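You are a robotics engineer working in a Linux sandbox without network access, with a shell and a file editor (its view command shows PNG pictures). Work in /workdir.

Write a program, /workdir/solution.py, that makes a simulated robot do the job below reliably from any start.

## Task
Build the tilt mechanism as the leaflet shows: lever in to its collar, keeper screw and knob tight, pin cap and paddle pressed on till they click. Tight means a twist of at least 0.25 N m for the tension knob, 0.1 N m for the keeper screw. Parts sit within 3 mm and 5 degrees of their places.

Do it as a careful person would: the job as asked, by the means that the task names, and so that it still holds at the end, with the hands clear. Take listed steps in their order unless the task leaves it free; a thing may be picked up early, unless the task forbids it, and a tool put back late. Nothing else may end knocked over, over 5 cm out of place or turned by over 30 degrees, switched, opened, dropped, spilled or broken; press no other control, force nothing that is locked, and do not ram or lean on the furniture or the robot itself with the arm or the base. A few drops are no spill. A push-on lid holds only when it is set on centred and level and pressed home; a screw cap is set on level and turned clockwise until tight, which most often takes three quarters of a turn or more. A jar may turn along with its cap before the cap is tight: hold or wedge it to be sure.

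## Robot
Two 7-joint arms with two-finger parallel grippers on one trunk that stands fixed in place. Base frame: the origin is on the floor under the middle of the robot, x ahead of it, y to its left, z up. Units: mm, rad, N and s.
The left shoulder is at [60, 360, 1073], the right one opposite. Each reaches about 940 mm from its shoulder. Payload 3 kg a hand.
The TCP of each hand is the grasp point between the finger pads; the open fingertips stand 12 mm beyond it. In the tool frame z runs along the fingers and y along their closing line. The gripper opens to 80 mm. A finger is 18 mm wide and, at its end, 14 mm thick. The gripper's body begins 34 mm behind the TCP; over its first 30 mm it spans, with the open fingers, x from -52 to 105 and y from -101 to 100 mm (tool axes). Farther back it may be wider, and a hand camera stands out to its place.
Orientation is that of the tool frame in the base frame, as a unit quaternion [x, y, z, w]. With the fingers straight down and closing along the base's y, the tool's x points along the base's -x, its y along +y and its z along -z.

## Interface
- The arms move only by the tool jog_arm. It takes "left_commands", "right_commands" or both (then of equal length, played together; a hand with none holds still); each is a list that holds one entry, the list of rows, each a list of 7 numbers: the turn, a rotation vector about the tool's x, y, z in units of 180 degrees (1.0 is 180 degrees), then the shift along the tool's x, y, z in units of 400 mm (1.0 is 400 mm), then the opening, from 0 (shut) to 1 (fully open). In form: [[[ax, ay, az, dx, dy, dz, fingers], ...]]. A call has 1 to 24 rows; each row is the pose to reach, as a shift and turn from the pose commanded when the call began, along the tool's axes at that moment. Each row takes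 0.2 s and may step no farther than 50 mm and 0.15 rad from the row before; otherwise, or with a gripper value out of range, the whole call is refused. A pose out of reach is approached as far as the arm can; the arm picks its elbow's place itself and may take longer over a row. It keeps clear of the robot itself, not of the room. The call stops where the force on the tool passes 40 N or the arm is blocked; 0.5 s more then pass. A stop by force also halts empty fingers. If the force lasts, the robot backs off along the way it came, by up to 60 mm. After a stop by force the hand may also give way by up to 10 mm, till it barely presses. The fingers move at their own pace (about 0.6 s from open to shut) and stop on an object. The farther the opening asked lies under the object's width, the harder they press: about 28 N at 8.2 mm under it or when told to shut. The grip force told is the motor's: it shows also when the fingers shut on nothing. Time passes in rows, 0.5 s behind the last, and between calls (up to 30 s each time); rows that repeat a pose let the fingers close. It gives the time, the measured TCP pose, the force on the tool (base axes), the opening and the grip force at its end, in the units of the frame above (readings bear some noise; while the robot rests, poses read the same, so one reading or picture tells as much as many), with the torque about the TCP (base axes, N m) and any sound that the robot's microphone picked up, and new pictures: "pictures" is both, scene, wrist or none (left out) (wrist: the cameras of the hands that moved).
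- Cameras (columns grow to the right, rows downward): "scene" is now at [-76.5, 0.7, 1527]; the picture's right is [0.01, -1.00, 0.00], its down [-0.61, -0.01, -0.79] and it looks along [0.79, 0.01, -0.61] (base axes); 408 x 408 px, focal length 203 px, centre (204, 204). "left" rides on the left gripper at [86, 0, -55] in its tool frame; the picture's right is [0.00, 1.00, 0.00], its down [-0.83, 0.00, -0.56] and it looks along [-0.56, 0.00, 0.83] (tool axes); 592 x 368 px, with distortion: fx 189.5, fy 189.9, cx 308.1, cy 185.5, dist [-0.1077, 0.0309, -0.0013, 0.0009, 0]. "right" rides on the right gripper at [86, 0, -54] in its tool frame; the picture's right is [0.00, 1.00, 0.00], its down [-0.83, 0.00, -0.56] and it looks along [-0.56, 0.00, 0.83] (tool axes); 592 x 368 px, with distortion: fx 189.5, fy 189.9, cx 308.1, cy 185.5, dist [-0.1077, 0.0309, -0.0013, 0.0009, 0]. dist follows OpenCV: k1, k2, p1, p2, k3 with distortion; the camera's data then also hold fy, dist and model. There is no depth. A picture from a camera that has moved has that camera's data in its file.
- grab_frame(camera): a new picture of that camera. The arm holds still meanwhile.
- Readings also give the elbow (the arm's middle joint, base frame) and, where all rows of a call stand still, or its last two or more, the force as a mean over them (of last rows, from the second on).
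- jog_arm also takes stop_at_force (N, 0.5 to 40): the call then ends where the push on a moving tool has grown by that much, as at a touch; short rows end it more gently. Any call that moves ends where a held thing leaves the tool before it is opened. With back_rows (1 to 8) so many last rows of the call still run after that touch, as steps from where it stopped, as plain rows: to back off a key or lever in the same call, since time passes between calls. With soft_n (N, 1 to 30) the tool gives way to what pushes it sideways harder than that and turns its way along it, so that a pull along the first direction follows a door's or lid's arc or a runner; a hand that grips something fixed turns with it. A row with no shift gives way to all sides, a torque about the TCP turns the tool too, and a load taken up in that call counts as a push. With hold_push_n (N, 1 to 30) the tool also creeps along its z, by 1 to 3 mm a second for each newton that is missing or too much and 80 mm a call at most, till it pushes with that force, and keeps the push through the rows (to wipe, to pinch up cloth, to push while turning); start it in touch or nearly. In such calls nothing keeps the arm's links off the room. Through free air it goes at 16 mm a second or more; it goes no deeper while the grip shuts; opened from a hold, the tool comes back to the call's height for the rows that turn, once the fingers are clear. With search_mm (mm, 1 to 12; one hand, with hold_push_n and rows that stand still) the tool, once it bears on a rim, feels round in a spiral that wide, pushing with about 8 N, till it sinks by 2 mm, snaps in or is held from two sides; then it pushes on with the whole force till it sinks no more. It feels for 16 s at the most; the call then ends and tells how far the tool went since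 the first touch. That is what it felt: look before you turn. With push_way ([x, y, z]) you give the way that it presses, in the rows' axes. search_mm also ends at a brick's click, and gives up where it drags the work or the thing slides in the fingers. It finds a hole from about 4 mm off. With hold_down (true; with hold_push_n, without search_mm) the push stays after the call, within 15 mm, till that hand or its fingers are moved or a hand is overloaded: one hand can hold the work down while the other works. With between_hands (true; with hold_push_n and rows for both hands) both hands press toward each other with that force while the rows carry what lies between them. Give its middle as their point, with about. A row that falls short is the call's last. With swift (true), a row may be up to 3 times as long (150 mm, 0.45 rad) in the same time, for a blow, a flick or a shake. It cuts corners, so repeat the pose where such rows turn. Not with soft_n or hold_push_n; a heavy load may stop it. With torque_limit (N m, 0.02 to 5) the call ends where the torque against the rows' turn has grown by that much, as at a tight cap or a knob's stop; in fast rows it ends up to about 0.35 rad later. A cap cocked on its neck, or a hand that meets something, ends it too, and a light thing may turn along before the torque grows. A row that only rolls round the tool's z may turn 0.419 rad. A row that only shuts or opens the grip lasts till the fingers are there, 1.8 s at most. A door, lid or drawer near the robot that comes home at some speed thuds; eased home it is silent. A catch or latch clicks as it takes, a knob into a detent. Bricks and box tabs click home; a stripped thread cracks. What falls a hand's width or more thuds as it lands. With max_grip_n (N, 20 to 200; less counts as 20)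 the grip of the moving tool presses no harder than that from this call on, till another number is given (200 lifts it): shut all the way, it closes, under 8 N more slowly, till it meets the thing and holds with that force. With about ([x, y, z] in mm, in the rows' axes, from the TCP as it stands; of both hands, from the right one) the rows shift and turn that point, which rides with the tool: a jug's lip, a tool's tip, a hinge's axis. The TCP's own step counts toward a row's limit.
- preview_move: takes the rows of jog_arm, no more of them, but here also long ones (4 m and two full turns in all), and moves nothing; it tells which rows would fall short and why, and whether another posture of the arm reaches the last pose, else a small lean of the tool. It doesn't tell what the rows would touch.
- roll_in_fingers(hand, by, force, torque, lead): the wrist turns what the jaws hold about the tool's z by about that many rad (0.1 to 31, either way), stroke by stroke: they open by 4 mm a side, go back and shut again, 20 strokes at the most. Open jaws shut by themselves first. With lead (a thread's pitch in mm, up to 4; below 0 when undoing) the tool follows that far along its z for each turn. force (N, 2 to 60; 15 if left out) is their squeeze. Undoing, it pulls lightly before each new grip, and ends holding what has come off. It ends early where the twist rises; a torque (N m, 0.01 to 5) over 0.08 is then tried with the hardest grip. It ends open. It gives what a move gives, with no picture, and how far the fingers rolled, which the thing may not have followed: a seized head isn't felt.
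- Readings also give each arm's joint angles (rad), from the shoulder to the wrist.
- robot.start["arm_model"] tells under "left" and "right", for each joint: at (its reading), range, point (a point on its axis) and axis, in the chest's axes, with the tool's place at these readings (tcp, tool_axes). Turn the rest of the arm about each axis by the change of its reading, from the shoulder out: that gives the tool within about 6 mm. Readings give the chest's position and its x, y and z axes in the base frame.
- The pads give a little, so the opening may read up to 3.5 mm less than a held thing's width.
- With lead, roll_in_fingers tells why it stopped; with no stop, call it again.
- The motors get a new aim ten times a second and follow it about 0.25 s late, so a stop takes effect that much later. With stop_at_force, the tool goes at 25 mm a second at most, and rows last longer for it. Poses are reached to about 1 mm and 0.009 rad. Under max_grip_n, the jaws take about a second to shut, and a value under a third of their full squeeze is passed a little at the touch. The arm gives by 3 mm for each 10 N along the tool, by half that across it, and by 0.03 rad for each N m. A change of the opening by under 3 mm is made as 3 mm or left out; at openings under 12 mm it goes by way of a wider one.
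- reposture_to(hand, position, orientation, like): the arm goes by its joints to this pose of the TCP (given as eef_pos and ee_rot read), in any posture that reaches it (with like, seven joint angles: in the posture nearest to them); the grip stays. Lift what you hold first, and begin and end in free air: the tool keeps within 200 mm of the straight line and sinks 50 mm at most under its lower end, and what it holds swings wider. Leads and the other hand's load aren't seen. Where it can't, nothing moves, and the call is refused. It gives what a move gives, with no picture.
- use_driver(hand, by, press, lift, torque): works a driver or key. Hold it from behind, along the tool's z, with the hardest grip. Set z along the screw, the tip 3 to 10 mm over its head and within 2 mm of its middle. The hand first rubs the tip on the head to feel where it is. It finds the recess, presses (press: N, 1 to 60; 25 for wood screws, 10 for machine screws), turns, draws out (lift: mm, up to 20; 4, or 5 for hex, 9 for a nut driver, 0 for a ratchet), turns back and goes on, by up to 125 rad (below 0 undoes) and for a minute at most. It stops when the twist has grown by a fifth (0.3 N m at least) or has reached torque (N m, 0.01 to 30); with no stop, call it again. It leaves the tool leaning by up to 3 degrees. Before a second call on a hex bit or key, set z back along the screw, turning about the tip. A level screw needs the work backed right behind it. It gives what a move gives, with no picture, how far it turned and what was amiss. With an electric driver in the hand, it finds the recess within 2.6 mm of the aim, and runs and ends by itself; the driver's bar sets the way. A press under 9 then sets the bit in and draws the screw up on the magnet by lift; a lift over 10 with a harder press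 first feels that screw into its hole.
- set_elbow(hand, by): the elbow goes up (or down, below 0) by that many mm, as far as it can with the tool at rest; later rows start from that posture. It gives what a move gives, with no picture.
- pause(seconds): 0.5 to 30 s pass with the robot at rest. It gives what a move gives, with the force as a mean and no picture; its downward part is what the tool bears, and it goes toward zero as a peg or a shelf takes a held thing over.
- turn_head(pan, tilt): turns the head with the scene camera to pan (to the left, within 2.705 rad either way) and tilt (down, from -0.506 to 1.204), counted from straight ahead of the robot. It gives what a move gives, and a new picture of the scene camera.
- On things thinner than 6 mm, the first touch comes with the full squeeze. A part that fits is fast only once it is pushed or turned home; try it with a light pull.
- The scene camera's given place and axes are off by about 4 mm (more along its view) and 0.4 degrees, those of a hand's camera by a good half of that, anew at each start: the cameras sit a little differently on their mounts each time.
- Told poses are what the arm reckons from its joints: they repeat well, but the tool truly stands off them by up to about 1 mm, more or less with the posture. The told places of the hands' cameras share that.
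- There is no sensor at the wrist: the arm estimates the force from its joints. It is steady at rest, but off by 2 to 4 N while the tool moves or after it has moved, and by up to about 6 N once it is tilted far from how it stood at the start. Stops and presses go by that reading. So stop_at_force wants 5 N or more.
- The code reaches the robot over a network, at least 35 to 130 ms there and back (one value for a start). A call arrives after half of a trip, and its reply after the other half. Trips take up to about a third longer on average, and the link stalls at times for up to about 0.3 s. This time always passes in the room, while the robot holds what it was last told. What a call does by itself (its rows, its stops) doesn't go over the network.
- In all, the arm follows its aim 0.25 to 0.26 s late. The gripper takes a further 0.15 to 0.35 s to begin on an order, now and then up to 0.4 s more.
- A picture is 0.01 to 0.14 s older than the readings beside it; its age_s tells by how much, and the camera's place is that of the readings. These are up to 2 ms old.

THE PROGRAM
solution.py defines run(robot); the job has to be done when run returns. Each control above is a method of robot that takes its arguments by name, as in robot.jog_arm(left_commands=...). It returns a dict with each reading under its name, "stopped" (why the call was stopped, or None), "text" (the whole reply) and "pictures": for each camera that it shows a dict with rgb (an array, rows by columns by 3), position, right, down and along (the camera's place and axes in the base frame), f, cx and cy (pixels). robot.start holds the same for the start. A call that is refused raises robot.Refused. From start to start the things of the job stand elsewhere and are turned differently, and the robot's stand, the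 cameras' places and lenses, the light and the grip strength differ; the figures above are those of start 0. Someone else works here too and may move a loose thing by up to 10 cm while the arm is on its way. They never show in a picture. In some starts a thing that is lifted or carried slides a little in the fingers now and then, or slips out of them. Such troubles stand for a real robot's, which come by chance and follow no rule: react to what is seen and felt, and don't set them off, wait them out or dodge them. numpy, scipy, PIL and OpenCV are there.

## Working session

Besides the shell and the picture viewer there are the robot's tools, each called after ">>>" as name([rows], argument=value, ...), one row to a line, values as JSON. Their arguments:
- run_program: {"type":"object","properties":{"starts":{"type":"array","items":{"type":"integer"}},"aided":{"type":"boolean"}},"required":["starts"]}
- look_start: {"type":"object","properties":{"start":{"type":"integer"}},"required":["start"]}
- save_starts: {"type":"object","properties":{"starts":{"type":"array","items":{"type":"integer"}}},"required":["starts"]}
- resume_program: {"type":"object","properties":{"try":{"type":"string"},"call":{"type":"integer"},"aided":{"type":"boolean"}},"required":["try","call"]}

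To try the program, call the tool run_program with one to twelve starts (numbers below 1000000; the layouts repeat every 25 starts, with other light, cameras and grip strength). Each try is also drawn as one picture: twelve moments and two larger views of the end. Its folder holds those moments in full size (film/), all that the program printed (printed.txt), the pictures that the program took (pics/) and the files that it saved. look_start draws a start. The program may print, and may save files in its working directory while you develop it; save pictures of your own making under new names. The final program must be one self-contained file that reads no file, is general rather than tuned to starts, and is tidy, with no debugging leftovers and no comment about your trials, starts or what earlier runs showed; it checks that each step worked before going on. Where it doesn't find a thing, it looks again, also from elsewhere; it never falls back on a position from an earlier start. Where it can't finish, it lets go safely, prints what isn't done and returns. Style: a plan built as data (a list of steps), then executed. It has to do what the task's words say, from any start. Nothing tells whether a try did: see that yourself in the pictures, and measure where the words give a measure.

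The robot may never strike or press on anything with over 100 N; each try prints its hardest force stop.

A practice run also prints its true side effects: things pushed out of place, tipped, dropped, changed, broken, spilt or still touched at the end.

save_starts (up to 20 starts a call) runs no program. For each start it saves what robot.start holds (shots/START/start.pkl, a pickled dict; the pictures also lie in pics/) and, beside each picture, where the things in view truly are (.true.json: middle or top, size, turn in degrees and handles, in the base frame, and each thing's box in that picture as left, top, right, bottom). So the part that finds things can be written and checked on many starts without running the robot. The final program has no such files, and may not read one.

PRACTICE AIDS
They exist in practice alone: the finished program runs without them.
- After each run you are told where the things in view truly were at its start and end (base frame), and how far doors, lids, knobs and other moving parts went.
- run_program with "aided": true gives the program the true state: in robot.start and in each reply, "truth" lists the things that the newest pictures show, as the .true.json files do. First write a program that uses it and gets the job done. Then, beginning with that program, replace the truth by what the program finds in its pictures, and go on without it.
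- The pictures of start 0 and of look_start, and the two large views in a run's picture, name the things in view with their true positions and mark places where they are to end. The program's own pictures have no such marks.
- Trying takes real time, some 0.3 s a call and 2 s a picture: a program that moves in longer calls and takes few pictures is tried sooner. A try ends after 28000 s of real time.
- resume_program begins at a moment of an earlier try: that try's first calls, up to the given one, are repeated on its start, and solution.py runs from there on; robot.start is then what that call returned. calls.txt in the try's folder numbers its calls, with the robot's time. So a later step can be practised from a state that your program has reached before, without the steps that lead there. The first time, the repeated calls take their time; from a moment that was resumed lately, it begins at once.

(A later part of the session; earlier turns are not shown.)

```bash
cd /workdir; cat src/d_hand.py; ls dev; cat dev/logx.py
```

```text
# ---------------------------------------------------------------- arms

class Arm:
    """The kinematics of one arm, for many postures at once."""

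    def __init__(self, model, chest):
        self.at, self.limits = np.array(model["at"]), np.array(model["range"])
        self.limits[3, 0] = max(self.limits[3, 0], 0.5)
        self.axes, self.points = unit(model["axis"]) @ chest[:3, :3].T, apply(chest, model["point"])
        self.tool = chest @ rigid(np.transpose(model["tool_axes"]), model["tcp"])
        self.cross = np.array([np.cross(np.eye(3), axis) for axis in self.axes])

    def forward(self, joints):
        """The tool's poses, and the joints' axes and points."""
        n = len(joints)
        rotation, origin = np.tile(np.eye(3), (n, 1, 1)), np.zeros((n, 3))
        axes, points = np.zeros((n, 7, 3)), np.zeros((n, 7, 3))
        for j, k in enumerate(self.cross):
            t = (joints[:, j] - self.at[j])[:, None, None]
            axes[:, j], points[:, j] = rotation @ self.axes[j], rotation @ self.points[j] + origin
            rotation = rotation @ (np.eye(3) + np.sin(t) * k + (1 - np.cos(t)) * (k @ k))
            origin = points[:, j] - rotation @ self.points[j]
        poses = np.tile(np.eye(4), (n, 1, 1))
        poses[:, :3, :3], poses[:, :3, 3] = rotation, origin
        return poses @ self.tool, axes, points

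    def solve(self, goals, seeds, rounds=30):
        """Joint angles for the goals, found from the seeds, and whether each goal is reached."""
        joints = np.array(np.broadcast_to(seeds, (len(goals), 7)), float)
        low, high = self.limits[:, 0] + 0.04, self.limits[:, 1] - 0.04
        for _ in range(rounds):
            poses, axes, points = self.forward(joints)
            error = np.c_[(goals[:, :3, 3] - poses[:, :3, 3]) / 300,
                          np.radians(rotvec(goals[:, :3, :3] @ poses[:, :3, :3].transpose(0, 2, 1)))]
            if norm(error).max() < 1e-3:
                break
            jacobian = np.concatenate([np.cross(axes, poses[:, None, :3, 3] - points) / 300, axes], 2).transpose(0, 2, 1)
            ease = np.tile([1, 1, 0.35, 1, 1, 1, 1], (len(goals), 1))
            for _ in range(2):
                eased = (jacobian * ease[:, None]).transpose(0, 2, 1)
                step = (eased @ np.linalg.solve(jacobian @ eased + 1e-3 * np.eye(6), error[..., None]))[..., 0]
                ease = ease * ~(((joints <= low) & (step < 0)) | ((joints >= high) & (step > 0)))
            step *= np.minimum(1, 0.4 / np.maximum(np.abs(step).max(1), 1e-9))[:, None]
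            joints = np.clip(joints + step, low, high)
        return joints, norm(error) < 4e-3

    def links(self, joints):
        """Points along the forearm and the wrist of each posture; the arm is about 60 mm thick around them."""
        points = self.forward(joints)[2]
        return np.stack([points[:, 3] + share * (points[:, 4] - points[:, 3]) for share in np.linspace(0.2, 1, 7)], 1)

    def awkward(self, joints):
        room = np.minimum(joints - self.limits[:, 0], self.limits[:, 1] - joints)
        cost = (np.maximum(1 - room / 0.45, 0) ** 2).sum(1) * 4 + np.maximum(np.abs(joints[:, 2]) - 0.3, 0) * 2
        return cost + 0.1 * np.abs(joints[:, 6]) + 0.2 * np.abs(joints[:, 4]) + 0.4 * np.maximum(1.4 - joints[:, 3], 0)

    def strain(self, goals):
        """For each goal how awkward its easiest posture is (infinite if there is none), and that posture."""
        goals = np.array(goals)
        seeds = [(0.2, 0.4, 0.1, 1.6, 0, 1.1, roll) for roll in (0.4, -2.2)]
        joints, reached = self.solve(np.concatenate([goals] * len(seeds)), np.repeat(seeds, len(goals), 0))
        cost = np.where(reached, self.awkward(joints), np.inf).reshape(len(seeds), -1)
        return cost.min(0), joints.reshape(len(seeds), -1, 7)[cost.argmin(0), np.arange(len(goals))]


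class Hand:
    """One arm's gripper and camera, and the plain motions."""

    shapes = {}

    def __init__(self, robot, name):
        self.robot, self.name, self.side = robot, name, 1 if name == "left" else -1
        chest = rigid(np.transpose(robot.start["chest axes"]), robot.start["chest position"])
        self.arm = Arm(robot.start["arm_model"][name], chest)
        self.mount, self.wood = np.zeros(6), np.array([185.0, 157, 117])
        self.other = None
        self.held = self.move = self.grip = None  # the part in the fingers, the move planned for it, and the grip as measured
        self.lost = False  # whether the robot has told of a loss since the fingers last moved
        self.sounds, self.barred = [], []  # barred: poses that the hand failed to get to
        self.read(robot.start)
        self.aim, self.asked = self.pose, min(self.opening, 80)  # what the robot was last told
        self.doubt = np.zeros(2)  # the variance of the aim's place and turn, in units of that of one reading
        self.lens = inv(self.pose) @ camera_pose(robot.start["pictures"][name])

    def read(self, reply):
        self.pose = rigid(Rotation.from_quat(reply[self.name + "_ee_rot"]).as_matrix(), reply[self.name + "_eef_pos"])
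        self.opening, self.joints = reply[self.name + "_opening"], np.array(reply[self.name + "_joint angles"])
        self.force, self.moment = np.array(reply[self.name + "_force"]), np.array(reply[self.name + "_moment"])

    def call(self, control, **arguments):
        try:
            reply = getattr(self.robot, control)(**arguments)
        except self.robot.Refused as refusal:
            raise Trouble(f"the robot refused a call: {refusal}") from refusal
        self.read(reply)
        self.other.read(reply)
        self.lost |= "left the tool" in (reply["stopped"] or "")
        self.sounds += [line for line in reply["text"].splitlines() if line.startswith("heard")]
        return reply

    def work(self, control, **arguments):
        """Calls one of the controls that move the hand by themselves."""
        reply = self.call(control, hand=self.name, **arguments)
        self.aim, self.doubt = self.pose, np.ones(2)
        return reply

    @property
    def drift(self):
        """How far the upper arm has wandered round its own axis."""
        return abs(self.joints[2])

    def reposture(self, goal):
        self.work("reposture_to", position=goal[:3, 3].tolist(), like=self.arm.strain([goal])[1][0].tolist(),
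                  orientation=Rotation.from_matrix(goal[:3, :3]).as_quat().tolist())

    def shape(self, opening=None):
        key = int(round(self.opening if opening is None else opening))
        if key not in self.shapes:
            self.shapes[key] = gripper_shape(key)
            self.shapes[key].front = copy.copy(self.shapes[key])
            self.shapes[key].front.solids = self.shapes[key].solids[:5]
        return self.shapes[key]

    def look(self):
        picture = self.robot.grab_frame(camera=self.name)["pictures"][self.name]
        self.pose = camera_pose(picture) @ inv(self.lens)
        return Shot(picture, self)

    def rows(self, poses, openings=None, partner=None, **options):
        """Runs through the poses, one a row, till they are done or a call is stopped. partner: the other hand's."""
        jobs = [(self, poses, openings or [self.asked] * len(poses))]
        jobs += [(self.other, partner, [self.other.asked] * len(poses))] if partner else []
        for first in range(0, len(poses), 24):
            commands, last = {}, min(first + 24, len(poses)) - 1
            for hand, goals, widths in jobs:
                steps = [inv(hand.aim) @ goal for goal in goals[first:last + 1]]
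                rows = [[*(rotvec(step) / 180), *(step[:3, 3] / 400), np.clip(width / 80, 0, 1)]
                        for step, width in zip(steps, widths[first:])]
                commands[hand.name + "_commands"] = [np.array(rows).tolist()]
            reply = self.call("jog_arm", **commands, **options)
            row = re.search(r"row (\d+)", reply["stopped"] or "")
            for hand, goals, widths in jobs:
                hand.asked = widths[last]
                hand.track([hand.aim, *goals[first:last + 1]][:int(row[1]) + 1 if row else None], reply["stopped"])
            if reply["stopped"] or self.short_of(poses[last]):
                break
        return reply

    def track(self, poses, stopped):
        """Rows count from the commanded pose, which is not told: reckons it from the rows run and the readings."""
        a, b = poses[-2:]
        way, moved = b[:3, 3] - a[:3, 3], apart(poses[0], b)
        self.aim = blend(a, b, np.clip((self.pose - a)[:3, 3] @ way / (way @ way + 0.01), -3, 1)) if stopped else b
        self.doubt += (bool(stopped) + self.doubt[1] * (moved / 100) ** 2 + 0.02, 0.002)
        askew = norm(rotvec(inv(self.aim) @ self.pose)) > 1.5 + 3 * norm(self.moment)
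        if askew or self.short_of(self.aim) or "now the measured one" in (stopped or ""):
            self.aim, self.doubt = self.pose, np.ones(2)
        elif moved > 2 and norm(self.force) < 4.5:
            gain = self.doubt / (self.doubt + 1)
            place = blend(self.aim, self.pose, gain[0])[:3, 3]
            self.aim, self.doubt = blend(self.aim, self.pose, gain[1]), self.doubt * (1 - gain)
            self.aim[:3, 3] = place

    def route(self, goals, step=40, degrees=7.5, start=None):
        """Rows along straight lines through the goals."""
        poses, last = [], self.aim if start is None else start
        for goal in goals:
            n = max(norm(goal[:3, 3] - last[:3, 3]) / step, norm(rotvec(inv(last) @ goal)) / degrees) - 1e-6
            poses += [blend(last, goal, share) for share in np.linspace(0, 1, int(np.ceil(n)) + 1)[1:]]
            last = goal
        return poses

    def sweep(self, start, goal, joints):
        """Rows along a straight line, the wrist rolling the way that its joints allow; the last joints, or None."""
        leaning = swing(start[:3, 2], goal[:3, 2])
        lean, roll = rotvec(leaning), heading(inv(leaning @ start) @ goal)
        rolls = np.array([roll, roll - 360 * np.sign(roll)])

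        def between(roll, share):
            pose = turn(lean, norm(lean) * share) @ start @ turn(Z, roll * share)
            pose[:3, 3] = start[:3, 3] + share * (goal[:3, 3] - start[:3, 3])
            return pose

        cost, misses = np.abs(rolls) / 360, np.zeros(2)
        for share in np.linspace(0, 1, 9):
            joints, reached = self.arm.solve(np.array([between(r, share) for r in rolls]), joints, 14)
            cost, misses = cost + self.arm.awkward(joints) * (1 if share == 1 else 0.3), misses + ~reached
        best = (cost + 20 * misses).argmin()
        n = int(max(norm(goal[:3, 3] - start[:3, 3]) / 30, (norm(lean) + abs(rolls[best])) / 8)) + 1
        return [between(rolls[best], share) for share in np.linspace(0, 1, n + 1)[1:]], None if misses[best] else joints[best]

    def line(self, *goals, step=40, rest=0, **options):
        return self.rows(self.route(goals, step) + [goals[-1]] * rest or [goals[-1]], **options)

    def miss(self, goal):
        return apart(self.pose, goal)

    def short_of(self, goal):
        """Whether the tool is farther from the goal than the arm's give explains."""
        return self.miss(goal) > 5 + 0.5 * norm(self.force)

    def feel(self, *goals, force=6, step=2):
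        """Goes slowly through the goals; tells whether a touch or a loss stopped it."""
        return bool(self.line(*goals, step=step, stop_at_force=force)["stopped"])

    def fingers(self, opening):
        if abs(min(opening, 80) - self.asked) > 0.5:
            self.rows([self.aim] * 3, [min(opening, 80)] * 3)
            self.lost = False

    def bears(self, grip):
        """Whether the load is still there, with the opening that the grip should have."""
        return not self.lost and max(grip.width - grip.doubt - 4.5, 0.8) < self.opening < grip.width + 3

    def pinches(self):
        """Whether anything at all is left between the fingers once they have come to rest."""
        self.rows([self.aim] * 6)
        return self.bears(self.grip) or self.opening > self.grip.squeeze + 2.5
base.py
build.sh
camlib.py
col1.py
conf.py
d1.py
d2.py
drop.py
dry.py
dry2.py
dryall.sh
ev_knob.py
ev_plate.py
exp1.py
exp10.py
exp11.py
exp12.py
exp2.py
exp3.py
exp4.py
exp5.py
exp6.py
exp7.py
exp8.py
exp9.py
explib.py
fitlib.py
k1.py
k2.py
k3.py
k4.py
k5.py
k6.py
kin.py
lab.py
lab_cap.py
lab_cap2.py
lab_drv.py
lab_rock.py
ld.py
lg.sh
logx.py
ls.py
m_fing.py
m_parts.py
m_plate.py
mc.py
mont.py
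off.py
offshot.py
res.py
rests.py
s1.py
s10.py
s11.py
s12.py
s13.py
s2.py
s3.py
s4.py
s5.py
s6.py
s7.py
s8.py
s9.py
short.sh
side.py
slips.py
sr.py
sr2.py
surv.py
t1.py
t2.py
t3.py
t4.py
t5.py
t6.py
t7.py
t8.py
table.py
tipdata.py
tr.py
view.py


# ================================================================ DEV LOGGER (not part of the final program)
import pickle, os, json, time, traceback, sys
_NAMES={'mechanism plate':'plate','rubber stop':'stop','rocker housing':'housing','pivot pin':'pin','tension spring':'spring','spring sleeve':'sleeve','spring washer':'washer','height lever':'lever','lever keeper':'keeper','short gas lift':'gas lift','pin cap':'cap','tension knob':'knob','height paddle':'paddle','cross screwdriver':'screwdriver','keeper screw':'screw'}
class _D: calls=0; pics=0; clock=0; truth={}; fresh=set(); f=None; bench=None; shots=[]; step=0
def _log(*a):
    if _D.f is None: _D.f=open('log.txt','a',buffering=1)
    _D.f.write('%4d %6.1f '%(_D.calls,_D.clock)+' '.join(str(x) for x in a)+'\n')
def _r(v,n=1): return np.round(np.asarray(v,float),n).tolist()
def _where(): return '>'.join(f.name for f in traceback.extract_stack()[:-2] if not f.name.startswith(('_','<')) and f.name not in('run','attempt','call','rows','line','main','wrapper'))[-70:]
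def _err(name,pose):
    t=_D.truth.get(name)
    if t is None: return 'notruth'
    e=apply(pose,SHAPES[name].middle)-np.array(t['centre'])
    s='err%s'%_r(e)
    if name in('plate','housing','keeper'): s+=' dyaw %.1f'%((heading(pose)-t['yaw']-(-90 if name=='keeper' else 90)+180)%360-180)
    return s+(' tilt %.0f'%t.get('tilt',0))+('' if name in _D.fresh else ' STALE')
def _rel(name):
    t,p=_D.truth.get(name),_D.truth.get('plate')
    if not t or not p: return ''
    P=shift(p['centre'][0],p['centre'][1],749)@turn(Z,p['yaw']+90)
    return 'true-in-plate %s want %s'%(_r(apply(inv(P),t['centre'])),_r(apply(SEATS[name],SHAPES[name].middle)) if name in SEATS else '')
_call=Hand.call
def _call2(self,control,**a):
    try: reply=_call(self,control,**a)
    finally: _D.calls+=1
    _D.clock=reply.get('clock',0)
    opts={k:(len(v[0]) if k.endswith('commands') else v) for k,v in a.items()}
    extra=[l for l in reply['text'].splitlines() if l.startswith('heard')] if control=='jog_arm' else [l for l in reply['text'].splitlines() if not l.startswith(('left_','right_','chest','head ','clock'))]
    _log(self.name[0],control[:4],str(opts).replace('_commands','').replace("'",'').replace('stop_at_force','saf'),'p',_r(self.pose[:3,3]),'z',_r(self.pose[:3,2],2),'F',_r(self.force),'op %.1f'%self.opening,
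         'q',_r(self.joints,1),'STOP:'+str(reply['stopped']) if reply['stopped'] else '',extra or '',_where())
    return reply
Hand.call=_call2
_track=Hand.track
def _track2(self,poses,stopped):
    _track(self,poses,stopped)
    if apart(poses[0],poses[-1])>.01:
        with open('track.txt','a') as f: f.write(json.dumps([_D.calls,self.name,bool(stopped),self.held,_r((poses[-1]-poses[-2])[:3,3],2),_r((self.pose-poses[-1])[:3,3],2),_r(rotvec(self.pose@inv(poses[-1])),2),_r(self.force),_r(self.doubt,2),round(apart(poses[0],poses[-1]),1)])+'\n')
Hand.track=_track2
def _look(self):
    reply=self.robot.grab_frame(camera=self.name); _D.calls+=1; _D.pics+=1; _D.clock=reply.get('clock',_D.clock)
    _D.fresh=set()
    for x in reply.get('truth') or []:
        n=_NAMES.get(x['name'],x['name']); _D.truth[n]=x; _D.fresh.add(n)
    pic=reply['pictures'][self.name]; self.pose=camera_pose(pic)@inv(self.lens); shot=Shot(pic,self); shot.no=_D.calls; B=_D.bench
    os.makedirs('shots',exist_ok=True)
    pickle.dump(dict(pic={**pic,'rgb':cv2.imencode('.png',np.asarray(pic['rgb'],np.uint8))[1]},hand=self.name,truth=dict(_D.truth),fresh=_D.fresh,state=_state(B)),open('shots/%04d.pkl'%_D.calls,'wb'))
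    _log(self.name[0],'LOOK',_where())
    return shot
Hand.look=_look
def _state(B):
    return dict(poses=dict(B.poses),mounted=dict(B.mounted),missing=dict(B.missing),watcher=B.watcher and B.watcher.name,homes=dict(B.homes),screw_tight=B.screw_tight,calls=_D.calls,step=_D.step,truth=dict(_D.truth),
        hands=[dict(mount=h.mount,wood=h.wood,held=h.held,grip=h.grip and dict(vars(h.grip)),sounds=list(h.sounds),barred=list(h.barred),aim=h.aim,asked=h.asked,doubt=h.doubt.copy(),move=h.move and (dict(vars(h.move.grip)),h.move.source),lens=h.lens,pose=h.pose,joints=h.joints,opening=h.opening) for h in B.hands])
_fit=fit
def fit(shape,pose,shots,slack,*a,**k):
    f=_fit(shape,pose,shots,slack,*a,**k); who=sys._getframe(1).f_code.co_name
    if who not in('examine','<listcomp>','find_board'):
        n=next(n for n,s in SHAPES.items() if s is shape)
        _log('  FIT',who,n,'shots',[getattr(s,'no',0) for s in shots],'sup %.2f n %d'%(f.support,f.count),'moved',_r(apply(f.pose,shape.middle)-apply(pose,shape.middle)),'turned',_r(rotvec(f.pose@inv(pose))),_err(n,f.pose))
    return f
_exam=Evidence.examine
def _exam2(self,name,pose):
    f=_exam(self,name,pose)
    if sys._getframe(1).f_code.co_name=='confirm': _log('  EXAM',name,'sup %.2f n %d'%(f.support,f.count),_err(name,f.pose))
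    return f
Evidence.examine=_exam2
_search=Evidence.search
def _search2(self,name,*a,**k):
    t=time.process_time(); fits=_search(self,name,*a,**k)
    _log('  SEARCH',name,' | '.join('%.2f %s'%(f.support,_err(name,f.pose)) for f in distinct(name,fits)[:3]),'cpu %.1f'%(time.process_time()-t))
    return fits
Evidence.search=_search2
_confirm=confirm
def confirm(B,name,pose):
    ok=_confirm(B,name,pose); _log('  CONFIRM',name,ok,_err(name,B.poses[name]) if ok else '', 'z',_r(B.poses[name][:3,2],2) if ok else ''); return ok
_pick=pick
def pick(B,m):
    _log('  PICK',m.name,m.hand.name,'grip',PARTS[m.name].grips.index(m.grip) if m.grip in PARTS[m.name].grips else 'S','w %.0f'%m.grip.width,'lean %.0f'%angle((m.source@m.grip.pose)[:3,2],-Z),'cost %.1f'%m.cost,'to',_r(m.target.pose[:3,3])); return _pick(B,m)
_seat=check_seat
def check_seat(B,h,name):
    try: return _seat(B,h,name)
    finally: _log('  SEAT',name,name in B.mounted,_rel(name))
_insert=insert
def insert(B,h,spin):
    name=h.held
    try: return _insert(B,h,spin)
    finally: _log('  INSERTED',name,name in B.mounted,'in seat frame',_r((inv(B.seat(name))@h.pose@inv(h.grip.pose))[:3,3]))
_seated=seated
def seated(B,name,shots):
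    p=_seated(B,name,shots); _log('  SEATED',name,p is not None,[s.no for s in shots],_rel(name)); return p
_stroke=stroke
def stroke(B,h,spot,yaw):
    r=_stroke(B,h,spot,yaw); h.look(); t=_D.truth['screw']
    _log('  STROKE depth %.1f'%r[0],r[1],'spot',_r(spot),'screw',t['centre'],t['yaw'],t.get('tilt'),'op %.1f'%h.opening); return r
_ftip=find_tip
def find_tip(shot,length):
    t=_ftip(shot,length); _log('  TIP',None if t is None else _r(t),'op %.1f'%shot.opening); return t
_load=check_load
def check_load(B,h,shot):
    before=B.pose(h.held); _load(B,h,shot); _log('  LOAD',h.held,'moved',_r((B.pose(h.held)-before)[:3,3]),_err(h.held,B.pose(h.held)))
_cal=calibrate
def calibrate(h,*a):
    p=_cal(h,*a); _log('  MOUNT',h.name,_r(h.mount,2),'' if p is None else _err('plate',p)); return p
_tinit=Trouble.__init__
def _tinit2(self,*a): _tinit(self,*a); _log('TROUBLE',*a,_where())
Trouble.__init__=_tinit2
_carry=attempt
def attempt(B,action,*a):
    _D.bench=B; k=next((i for i,p in enumerate(PLAN) if p[1] is action and p[2:]==a),-1)
    _log('==== STEP',k,action.__name__,*(a if k>=0 else ()),'cpu %.0f'%time.process_time())
    if k>=0:
        _D.step=k
        if not os.path.exists('state%02d.pkl'%k): pickle.dump(_state(B),open('state%02d.pkl'%k,'wb'))
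    if _D.step>_CFG.get('until',99): raise SystemExit
    return _carry(B,action,*a)
_CFG=json.load(open('/workdir/tmp/cfg.json')) if os.path.exists('/workdir/tmp/cfg.json') else {}
_binit=Bench.__init__
def _binit2(B,robot):
    if 'state' in _CFG:
        first=pickle.load(open(_CFG['start'],'rb'))
        for k in('arm_model','pictures'): robot.start[k]=first[k]
    else: pickle.dump({k:robot.start[k] for k in robot.start},open('start.pkl','wb'))
    _binit(B,robot); _D.bench=B
    for x in robot.start.get('truth') or []: _D.truth[_NAMES.get(x['name'],x['name'])]=x
    if 'state' in _CFG:
        s=pickle.load(open(_CFG['state'],'rb')); _D.calls=s['calls']; _D.truth=s['truth']
        B.poses,B.mounted,B.missing,B.homes=s["poses"],s["mounted"],s.get("missing",{}),s.get("homes",{}); B.screw_tight=s.get("screw_tight",False); B.watcher=s['watcher'] and getattr(B,s['watcher'])
        for h,d in zip(B.hands,s['hands']):
            for k in('mount','wood','held','sounds','barred','aim','asked','lens','doubt'): setattr(h,k,d[k])
            h.move=d['move'] and Move(0,h,h.held,Grip(**d['move'][0]),d['move'][1],None)
            h.grip=d['grip'] and Grip(**d['grip'])
Bench.__init__=_binit2
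_run=run
def run(robot):
    global print
    real=print
    if 'choices' in _CFG:
        r=robot.start; pic=next(iter(r['pictures'].values()))
        _CFG.update(min(_CFG['choices'],key=lambda c:min(norm(np.array(a)-(r.get(h+'_eef_pos') or [0,0,0])) for a,h in zip(c['at'],('left','right'))) if 'left_eef_pos' not in r else norm(np.array(c['at'][0])-r['left_eef_pos'])+norm(np.array(c['at'][1])-r['right_eef_pos'])))
    def print(*a):
        _log('PRINT',*a)
        if not any(a[0]==p[0] for p in PLAN): real(str(_D.step),*a)
    if 'state' in _CFG:
        k=pickle.load(open(_CFG['state'],'rb'))['step']
        PLAN[:k]=[('skip',lambda b:None)]*k
    try: _run(robot)
    except SystemExit: real('until')
    except Exception:
        _log('CRASH',traceback.format_exc()); real('CRASH',traceback.format_exc()[-400:])
    _log('END cpu %.0f'%time.process_time())
```

```bash
cd /workdir; ls runs | tail -8; cat runs/050*/log.txt | cut -c1-330 | tail -75
```

```text
048_start43
048_start44
048_start52
048_start53
048_start54
048_start59
049_start52
050_start52
 447 1048.7 l jog_ {left: 24, hold_push_n: 10, torque_limit: 0.3} p [631.6, 118.8, 1004.5] z [-0.03, 0.01, -1.0] F [-2.9, -1.3, 8.8] op 28.4 q [0.1, 0.3, 0.3, 1.8, -0.1, 1.0, -0.5]   lab>drive_screw>stroke>stroke
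 448 1054.1 l jog_ {left: 24, hold_push_n: 10, torque_limit: 0.3} p [631.8, 118.7, 1003.6] z [0.03, 0.02, -1.0] F [-1.3, -0.3, 8.1] op 28.4 q [-0.1, 0.3, 0.5, 1.9, -0.2, 1.0, -2.5]   lab>drive_screw>stroke>stroke
 449 1055.9 l jog_ {left: 6, hold_push_n: 10, torque_limit: 0.3} p [631.3, 118.3, 1003.5] z [0.03, 0.0, -1.0] F [-2.5, -0.5, 9.1] op 28.4 q [-0.2, 0.3, 0.6, 1.9, -0.2, 1.0, -3.0]   lab>drive_screw>stroke>stroke
 450 1056.8 l jog_ {left: 2} p [630.8, 120.1, 1004.1] z [0.03, 0.0, -1.0] F [-1.2, -0.1, -1.2] op 28.4 q [-0.2, 0.3, 0.6, 1.9, -0.2, 1.0, -3.0]   lab>drive_screw>stroke>stroke
 451 1056.8 l LOOK lab>drive_screw>stroke
 451 1056.8   STROKE depth -0.4 False spot [631.2, 120.1, 818.8] screw [631.0, 121.0, 807.0] -93.0 0 op 28.4
 452 1062.3 l jog_ {left: 24} p [630.9, 119.8, 1006.5] z [-0.03, 0.0, -1.0] F [-2.5, -2.0, -0.5] op 28.4 q [0.2, 0.3, 0.2, 1.8, -0.1, 1.0, -0.1]   lab>drive_screw>stroke>stroke
 453 1065.4 l jog_ {left: 13} p [631.7, 119.4, 1008.2] z [0.01, -0.03, -1.0] F [-1.4, -0.8, 0.7] op 28.4 q [0.3, 0.3, 0.0, 1.9, 0.0, 1.0, 1.6]   lab>drive_screw>stroke>stroke
 454 1069.1 l jog_ {left: 19, saf: 5} p [632.0, 119.5, 997.6] z [0.0, -0.03, -1.0] F [-1.0, 0.3, -1.4] op 28.4 q [0.3, 0.3, 0.0, 1.9, 0.0, 0.9, 1.6] STOP:stopped in row 16 (left hand): the force on the tool changed by as much as was asked; the commanded pose now lies on the row's line, as far along as the tool got  lab>drive_scr
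 455 1074.5 l jog_ {left: 24, hold_push_n: 10, torque_limit: 0.3} p [631.9, 120.6, 997.2] z [-0.02, 0.02, -1.0] F [-1.1, 0.1, 10.1] op 28.4 q [0.1, 0.3, 0.3, 1.9, -0.1, 1.0, -0.4]   lab>drive_screw>stroke>stroke
 456 1082.5 l jog_ {left: 24, hold_push_n: 10, torque_limit: 0.3} p [631.3, 120.2, 996.5] z [0.02, 0.02, -1.0] F [-0.7, -0.7, 0.1] op 28.4 q [-0.0, 0.3, 0.5, 1.9, -0.2, 1.0, -2.0] STOP:stopped in row 20 (left hand): the torque grew by the amount asked; the commanded pose is now the measured one  lab>drive_screw>stroke>stroke
 457 1084.1 l jog_ {left: 5, hold_push_n: 10, torque_limit: 0.3} p [632.1, 119.4, 996.5] z [0.02, 0.02, -1.0] F [-0.4, -0.8, 7.7] op 28.4 q [-0.1, 0.3, 0.5, 1.9, -0.2, 1.0, -2.4]   lab>drive_screw>stroke>stroke
 458 1085.6 l jog_ {left: 5} p [630.9, 120.5, 1003.8] z [0.02, 0.02, -1.0] F [-1.2, -1.2, -2.7] op 28.4 q [-0.1, 0.3, 0.5, 1.9, -0.2, 1.0, -2.4]   lab>drive_screw>stroke>stroke
 459 1085.6 l LOOK lab>drive_screw>stroke
 459 1085.6   STROKE depth 6.6 False spot [631.2, 120.1, 818.8] screw [631.0, 121.0, 807.0] -93.0 0 op 28.4
 460 1091.0 l jog_ {left: 24} p [631.7, 120.1, 1006.4] z [-0.03, -0.01, -1.0] F [-2.0, -0.5, 0.1] op 28.4 q [0.2, 0.3, 0.2, 1.9, -0.0, 1.0, 0.4]   lab>drive_screw>stroke>stroke
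 461 1093.4 l jog_ {left: 9} p [631.2, 120.0, 1007.9] z [0.0, -0.03, -1.0] F [-1.4, -0.9, -1.8] op 28.4 q [0.3, 0.3, 0.1, 1.9, 0.0, 1.0, 1.6]   lab>drive_screw>stroke>stroke
 462 1097.0 l jog_ {left: 19, saf: 5} p [631.1, 119.9, 996.8] z [0.0, -0.03, -1.0] F [-2.2, -0.5, 0.6] op 28.4 q [0.3, 0.3, 0.1, 1.9, 0.0, 0.9, 1.6] STOP:stopped in row 15 (left hand): the force on the tool changed by as much as was asked; the commanded pose now lies on the row's line, as far along as the tool got  lab>drive_scr
 463 1102.4 l jog_ {left: 24, hold_push_n: 10, torque_limit: 0.3} p [631.8, 119.2, 996.2] z [-0.03, 0.01, -1.0] F [-1.2, -2.2, 8.8] op 28.4 q [0.1, 0.3, 0.3, 1.9, -0.1, 1.0, -0.5]   lab>drive_screw>stroke>stroke
 464 1108.2 l jog_ {left: 24, hold_push_n: 10, torque_limit: 0.3} p [631.8, 120.5, 995.0] z [0.03, 0.02, -1.0] F [-0.8, 0.1, 8.2] op 28.4 q [-0.1, 0.3, 0.6, 1.9, -0.2, 1.0, -2.5]   lab>drive_screw>stroke>stroke
 465 1110.0 l jog_ {left: 6, hold_push_n: 10, torque_limit: 0.3} p [631.5, 119.6, 994.8] z [0.03, 0.0, -1.0] F [-1.5, -1.9, 9.2] op 28.4 q [-0.2, 0.3, 0.6, 1.9, -0.3, 1.0, -3.0]   lab>drive_screw>stroke>stroke
 466 1111.6 l jog_ {left: 5} p [631.1, 120.4, 1004.0] z [0.03, 0.0, -1.0] F [-0.9, -1.2, -1.1] op 28.4 q [-0.2, 0.3, 0.6, 1.9, -0.3, 1.0, -3.0]   lab>drive_screw>stroke>stroke
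 467 1111.6 l LOOK lab>drive_screw>stroke
 467 1111.6   STROKE depth 8.3 False spot [631.2, 120.1, 818.8] screw [631.0, 121.0, 806.0] 147.0 0 op 28.4
 468 1117.0 l jog_ {left: 24} p [631.5, 120.3, 1006.8] z [-0.03, -0.0, -1.0] F [-0.9, -0.6, -1.4] op 28.4 q [0.2, 0.3, 0.3, 1.8, -0.1, 1.0, -0.1]   lab>drive_screw>stroke>stroke
 469 1120.2 l jog_ {left: 13} p [631.5, 120.2, 1007.8] z [0.0, -0.03, -1.0] F [-0.4, -0.8, -0.3] op 28.4 q [0.3, 0.3, 0.1, 1.9, 0.0, 1.0, 1.6]   lab>drive_screw>stroke>stroke
 470 1124.2 l jog_ {left: 19, saf: 5} p [631.2, 120.3, 995.2] z [0.0, -0.03, -1.0] F [-1.5, -0.7, 0.1] op 28.4 q [0.3, 0.3, 0.1, 1.9, 0.0, 0.9, 1.6] STOP:stopped in row 17 (left hand): the force on the tool changed by as much as was asked; the commanded pose now lies on the row's line, as far along as the tool got  lab>drive_scr
 471 1129.6 l jog_ {left: 24, hold_push_n: 10, torque_limit: 0.3} p [632.8, 120.5, 994.9] z [-0.01, 0.02, -1.0] F [-1.3, 0.3, 8.7] op 28.4 q [0.1, 0.3, 0.3, 1.9, -0.1, 1.0, -0.4]   lab>drive_screw>stroke>stroke
 472 1134.9 l jog_ {left: 24, hold_push_n: 10, torque_limit: 0.3} p [631.9, 118.7, 994.8] z [0.04, 0.01, -1.0] F [-1.1, -2.5, 10.1] op 28.4 q [-0.1, 0.3, 0.6, 1.9, -0.2, 0.9, -2.5]   lab>drive_screw>stroke>stroke
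 473 1136.7 l jog_ {left: 6, hold_push_n: 10, torque_limit: 0.3} p [631.7, 118.2, 994.8] z [0.04, 0.0, -1.0] F [0.5, -1.1, 11.2] op 28.4 q [-0.2, 0.3, 0.7, 1.9, -0.3, 0.9, -3.0]   lab>drive_screw>stroke>stroke
 474 1138.2 l jog_ {left: 5} p [630.8, 119.2, 1003.4] z [0.03, 0.0, -1.0] F [-1.0, -0.4, -1.0] op 28.4 q [-0.2, 0.3, 0.7, 1.9, -0.3, 1.0, -3.0]   lab>drive_screw>stroke>stroke
 475 1138.2 l LOOK lab>drive_screw>stroke
 475 1138.2   STROKE depth 8.3 False spot [631.2, 120.1, 818.8] screw [631.0, 121.0, 806.0] 147.0 0 op 28.4
 476 1143.7 l jog_ {left: 24} p [629.6, 120.6, 1008.6] z [-0.03, 0.01, -1.0] F [0.0, 0.2, -1.2] op 28.4 q [0.1, 0.3, 0.3, 1.8, -0.1, 1.0, -0.2]   lab>drive_screw>stroke>stroke
 477 1147.0 l jog_ {left: 14} p [629.1, 120.2, 1009.4] z [0.0, -0.03, -1.0] F [-1.7, -0.3, -1.2] op 28.4 q [0.3, 0.3, 0.1, 1.9, -0.0, 1.0, 1.6]   lab>drive_screw>stroke>stroke
 478 1151.4 l jog_ {left: 20, saf: 5} p [628.9, 120.3, 994.9] z [-0.0, -0.03, -1.0] F [-1.4, 0.2, 0.2] op 28.4 q [0.3, 0.3, 0.1, 1.9, -0.0, 0.9, 1.6] STOP:stopped in row 19 (left hand): the force on the tool changed by as much as was asked; the commanded pose now lies on the row's line, as far along as the tool got  lab>drive_sc
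 479 1156.7 l jog_ {left: 24, hold_push_n: 10, torque_limit: 0.3} p [629.1, 118.1, 994.3] z [-0.02, 0.0, -1.0] F [-1.8, -1.7, 7.8] op 28.4 q [0.1, 0.3, 0.3, 1.9, -0.1, 1.0, -0.4]   lab>drive_screw>stroke>stroke
 480 1162.1 l jog_ {left: 24, hold_push_n: 10, torque_limit: 0.3} p [629.8, 118.4, 994.0] z [0.02, 0.02, -1.0] F [-1.9, -1.1, 10.2] op 28.4 q [-0.1, 0.3, 0.6, 1.9, -0.3, 1.0, -2.4]   lab>drive_screw>stroke>stroke
 481 1163.9 l jog_ {left: 6, hold_push_n: 10, torque_limit: 0.3} p [629.0, 118.1, 994.2] z [0.03, -0.0, -1.0] F [-2.5, -3.0, 10.0] op 28.4 q [-0.2, 0.3, 0.7, 1.9, -0.3, 0.9, -3.0]   lab>drive_screw>stroke>stroke
 482 1165.4 l jog_ {left: 5} p [628.9, 119.2, 1003.4] z [0.03, 0.0, -1.0] F [-0.6, -0.7, -1.4] op 28.4 q [-0.2, 0.3, 0.7, 1.9, -0.3, 1.0, -3.0]   lab>drive_screw>stroke>stroke
 483 1165.4 l LOOK lab>drive_screw>stroke
 483 1165.4   STROKE depth 8.9 False spot [629.2, 120.1, 818.8] screw [631.0, 121.0, 806.0] 148.0 0 op 28.4
 484 1171.0 l jog_ {left: 24} p [629.4, 120.0, 1007.7] z [-0.03, 0.0, -1.0] F [-2.3, 0.0, -0.7] op 28.4 q [0.1, 0.3, 0.3, 1.9, -0.1, 1.0, -0.1]   lab>drive_screw>stroke>stroke
 485 1174.2 l jog_ {left: 13} p [629.2, 120.1, 1007.8] z [-0.0, -0.03, -1.0] F [-1.2, -0.4, -2.0] op 28.4 q [0.3, 0.3, 0.1, 1.9, -0.0, 1.0, 1.6]   lab>drive_screw>stroke>stroke
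 486 1178.4 l jog_ {left: 19, saf: 5} p [629.6, 120.2, 994.2] z [0.0, -0.03, -1.0] F [-1.2, -1.2, 0.1] op 28.4 q [0.3, 0.3, 0.1, 1.9, -0.0, 0.9, 1.6] STOP:stopped in row 18 (left hand): the force on the tool changed by as much as was asked; the commanded pose now lies on the row's line, as far along as the tool got  lab>drive_sc
 487 1184.1 l jog_ {left: 24, hold_push_n: 10, torque_limit: 0.3} p [630.7, 120.9, 994.2] z [-0.02, 0.02, -1.0] F [0.1, 1.4, 9.8] op 28.8 q [0.1, 0.3, 0.3, 1.9, -0.1, 1.0, -0.4]   lab>drive_screw>stroke>stroke
 488 1190.3 l jog_ {left: 24, hold_push_n: 10, torque_limit: 0.3} p [629.0, 119.5, 994.0] z [0.03, 0.02, -1.0] F [-2.1, 1.9, 9.5] op 28.8 q [-0.2, 0.3, 0.6, 1.9, -0.3, 1.0, -2.4]   lab>drive_screw>stroke>stroke
 489 1192.1 l jog_ {left: 6, hold_push_n: 10, torque_limit: 0.3} p [629.3, 120.2, 993.9] z [0.04, 0.01, -1.0] F [-1.1, 1.4, 9.8] op 28.8 q [-0.2, 0.3, 0.7, 1.9, -0.3, 0.9, -2.9]   lab>drive_screw>stroke>stroke
 490 1193.8 l jog_ {left: 6} p [628.8, 120.0, 1003.5] z [0.03, 0.0, -1.0] F [-1.0, 0.2, -2.4] op 28.4 q [-0.2, 0.3, 0.7, 1.9, -0.3, 1.0, -3.0]   lab>drive_screw>stroke>stroke
 491 1193.8 l LOOK lab>drive_screw>stroke
 491 1193.8   STROKE depth 9.2 False spot [629.2, 120.1, 818.8] screw [631.0, 121.0, 806.0] 148.0 0 op 28.4
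 492 1199.2 l jog_ {left: 24} p [630.0, 120.9, 1006.9] z [-0.03, 0.0, -1.0] F [-1.1, -1.1, -1.0] op 28.4 q [0.1, 0.3, 0.3, 1.9, -0.1, 1.0, -0.1]   lab>drive_screw>stroke>stroke
 493 1202.4 l jog_ {left: 13} p [630.2, 120.6, 1007.9] z [0.0, -0.03, -1.0] F [-0.9, -1.1, -0.2] op 28.4 q [0.3, 0.3, 0.1, 1.9, -0.0, 1.0, 1.6]   lab>drive_screw>stroke>stroke
 494 1206.8 l jog_ {left: 19, saf: 5} p [630.4, 120.8, 993.8] z [0.0, -0.03, -1.0] F [-0.4, -1.6, 0.2] op 28.4 q [0.3, 0.3, 0.1, 1.9, -0.0, 0.9, 1.6] STOP:stopped in row 19 (left hand): the force on the tool changed by as much as was asked; the commanded pose now lies on the row's line, as far along as the tool got  lab>drive_sc
 495 1212.1 l jog_ {left: 24, hold_push_n: 10, torque_limit: 0.3} p [629.7, 118.3, 993.8] z [-0.03, -0.0, -1.0] F [-3.2, -2.9, 9.0] op 28.4 q [0.1, 0.3, 0.4, 1.9, -0.1, 1.0, -0.4]   lab>drive_screw>stroke>stroke
 496 1219.9 l jog_ {left: 24, hold_push_n: 10, torque_limit: 0.3} p [631.0, 119.8, 993.9] z [0.03, 0.01, -1.0] F [-0.7, -1.5, 10.2] op 28.4 q [-0.2, 0.3, 0.6, 1.9, -0.3, 0.9, -2.4]   lab>drive_screw>stroke>stroke
 497 1221.7 l jog_ {left: 6, hold_push_n: 10, torque_limit: 0.3} p [630.7, 118.9, 993.9] z [0.03, -0.01, -1.0] F [-1.5, -2.4, 9.1] op 28.8 q [-0.2, 0.3, 0.7, 1.9, -0.3, 0.9, -3.0]   lab>drive_screw>stroke>stroke
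 498 1223.4 l jog_ {left: 6} p [630.5, 121.1, 1003.8] z [0.03, 0.0, -1.0] F [-0.6, -0.4, -0.6] op 28.8 q [-0.2, 0.3, 0.7, 1.9, -0.3, 1.0, -3.0]   lab>drive_screw>stroke>stroke
 499 1223.4 l LOOK lab>drive_screw>stroke
 499 1223.4   STROKE depth 9.2 False spot [630.2, 121.1, 818.8] screw [631.0, 121.0, 806.0] 148.0 0 op 28.8
 500 1228.8 l jog_ {left: 24} p [629.7, 119.0, 1005.6] z [-0.03, 0.0, -1.0] F [-1.6, 0.1, -0.9] op 28.8 q [0.1, 0.3, 0.3, 1.9, -0.1, 1.0, -0.1]   lab>drive_screw>stroke>stroke
 501 1232.0 l jog_ {left: 13} p [630.3, 118.7, 1007.4] z [0.0, -0.03, -1.0] F [-1.6, -1.0, -0.5] op 28.8 q [0.3, 0.3, 0.1, 1.9, -0.0, 1.0, 1.6]   lab>drive_screw>stroke>stroke
 502 1236.4 l jog_ {left: 19, saf: 5} p [629.9, 119.6, 993.0] z [0.0, -0.03, -1.0] F [-1.2, 0.8, 0.6] op 28.8 q [0.3, 0.3, 0.1, 1.9, -0.0, 0.9, 1.6] STOP:stopped in row 19 (left hand): the force on the tool changed by as much as was asked; the commanded pose now lies on the row's line, as far along as the tool got  lab>drive_scr
 503 1241.8 l jog_ {left: 24, hold_push_n: 10, torque_limit: 0.3} p [631.2, 118.4, 992.4] z [-0.02, 0.01, -1.0] F [-1.6, 0.1, 9.4] op 28.8 q [0.1, 0.3, 0.4, 1.9, -0.1, 1.0, -0.4]   lab>drive_screw>stroke>stroke
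 504 1243.6 l jog_ {left: 24, hold_push_n: 10, torque_limit: 0.3} p [630.8, 118.1, 992.4] z [-0.02, 0.02, -1.0] F [-0.3, 0.9, -1.5] op 28.8 q [0.1, 0.3, 0.4, 1.9, -0.2, 1.0, -0.7] STOP:stopped in row 5 (left hand): the torque grew by the amount asked; the commanded pose is now the measured one  lab>drive_screw>stroke>stroke
 505 1245.6 l jog_ {left: 5, hold_push_n: 10, torque_limit: 0.3} p [629.7, 118.9, 992.4] z [-0.02, 0.02, -1.0] F [-4.0, 0.1, 9.7] op 28.8 q [0.0, 0.3, 0.4, 1.9, -0.2, 1.0, -1.1]   lab>drive_screw>stroke>stroke
 506 1247.3 l jog_ {left: 6} p [630.1, 119.2, 1003.4] z [-0.01, 0.02, -1.0] F [-1.5, -0.4, -1.3] op 28.8 q [0.0, 0.3, 0.4, 1.9, -0.2, 1.0, -1.1]   lab>drive_screw>stroke>stroke
 507 1247.3 l LOOK lab>drive_screw>stroke
 507 1247.3   STROKE depth 10.7 False spot [630.2, 119.1, 818.8] screw [631.0, 121.0, 806.0] 148.0 0 op 28.8
 508 1248.5 l jog_ {left: 3} p [630.3, 119.4, 1029.0] z [-0.01, 0.03, -1.0] F [-2.3, -0.2, -1.5] op 28.8 q [0.0, 0.3, 0.4, 1.8, -0.2, 1.1, -1.1]   lab>drive_screw
 508 1248.5 TROUBLE the keeper screw is not down and tight lab>drive_screw
 508 1248.5 PRINT   trouble: the keeper screw is not down and tight
 509 1248.5 l LOOK lab
 509 1248.5 PRINT {'name': 'keeper screw', 'centre': [631.0, 121.0, 806.0], 'size': [11.0, 11.0, 16.0], 'yaw': 148.0, 'tilt': 0, 'foot_top_z': [798.0, 814.0]}
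 509 1248.5 END cpu 2
```

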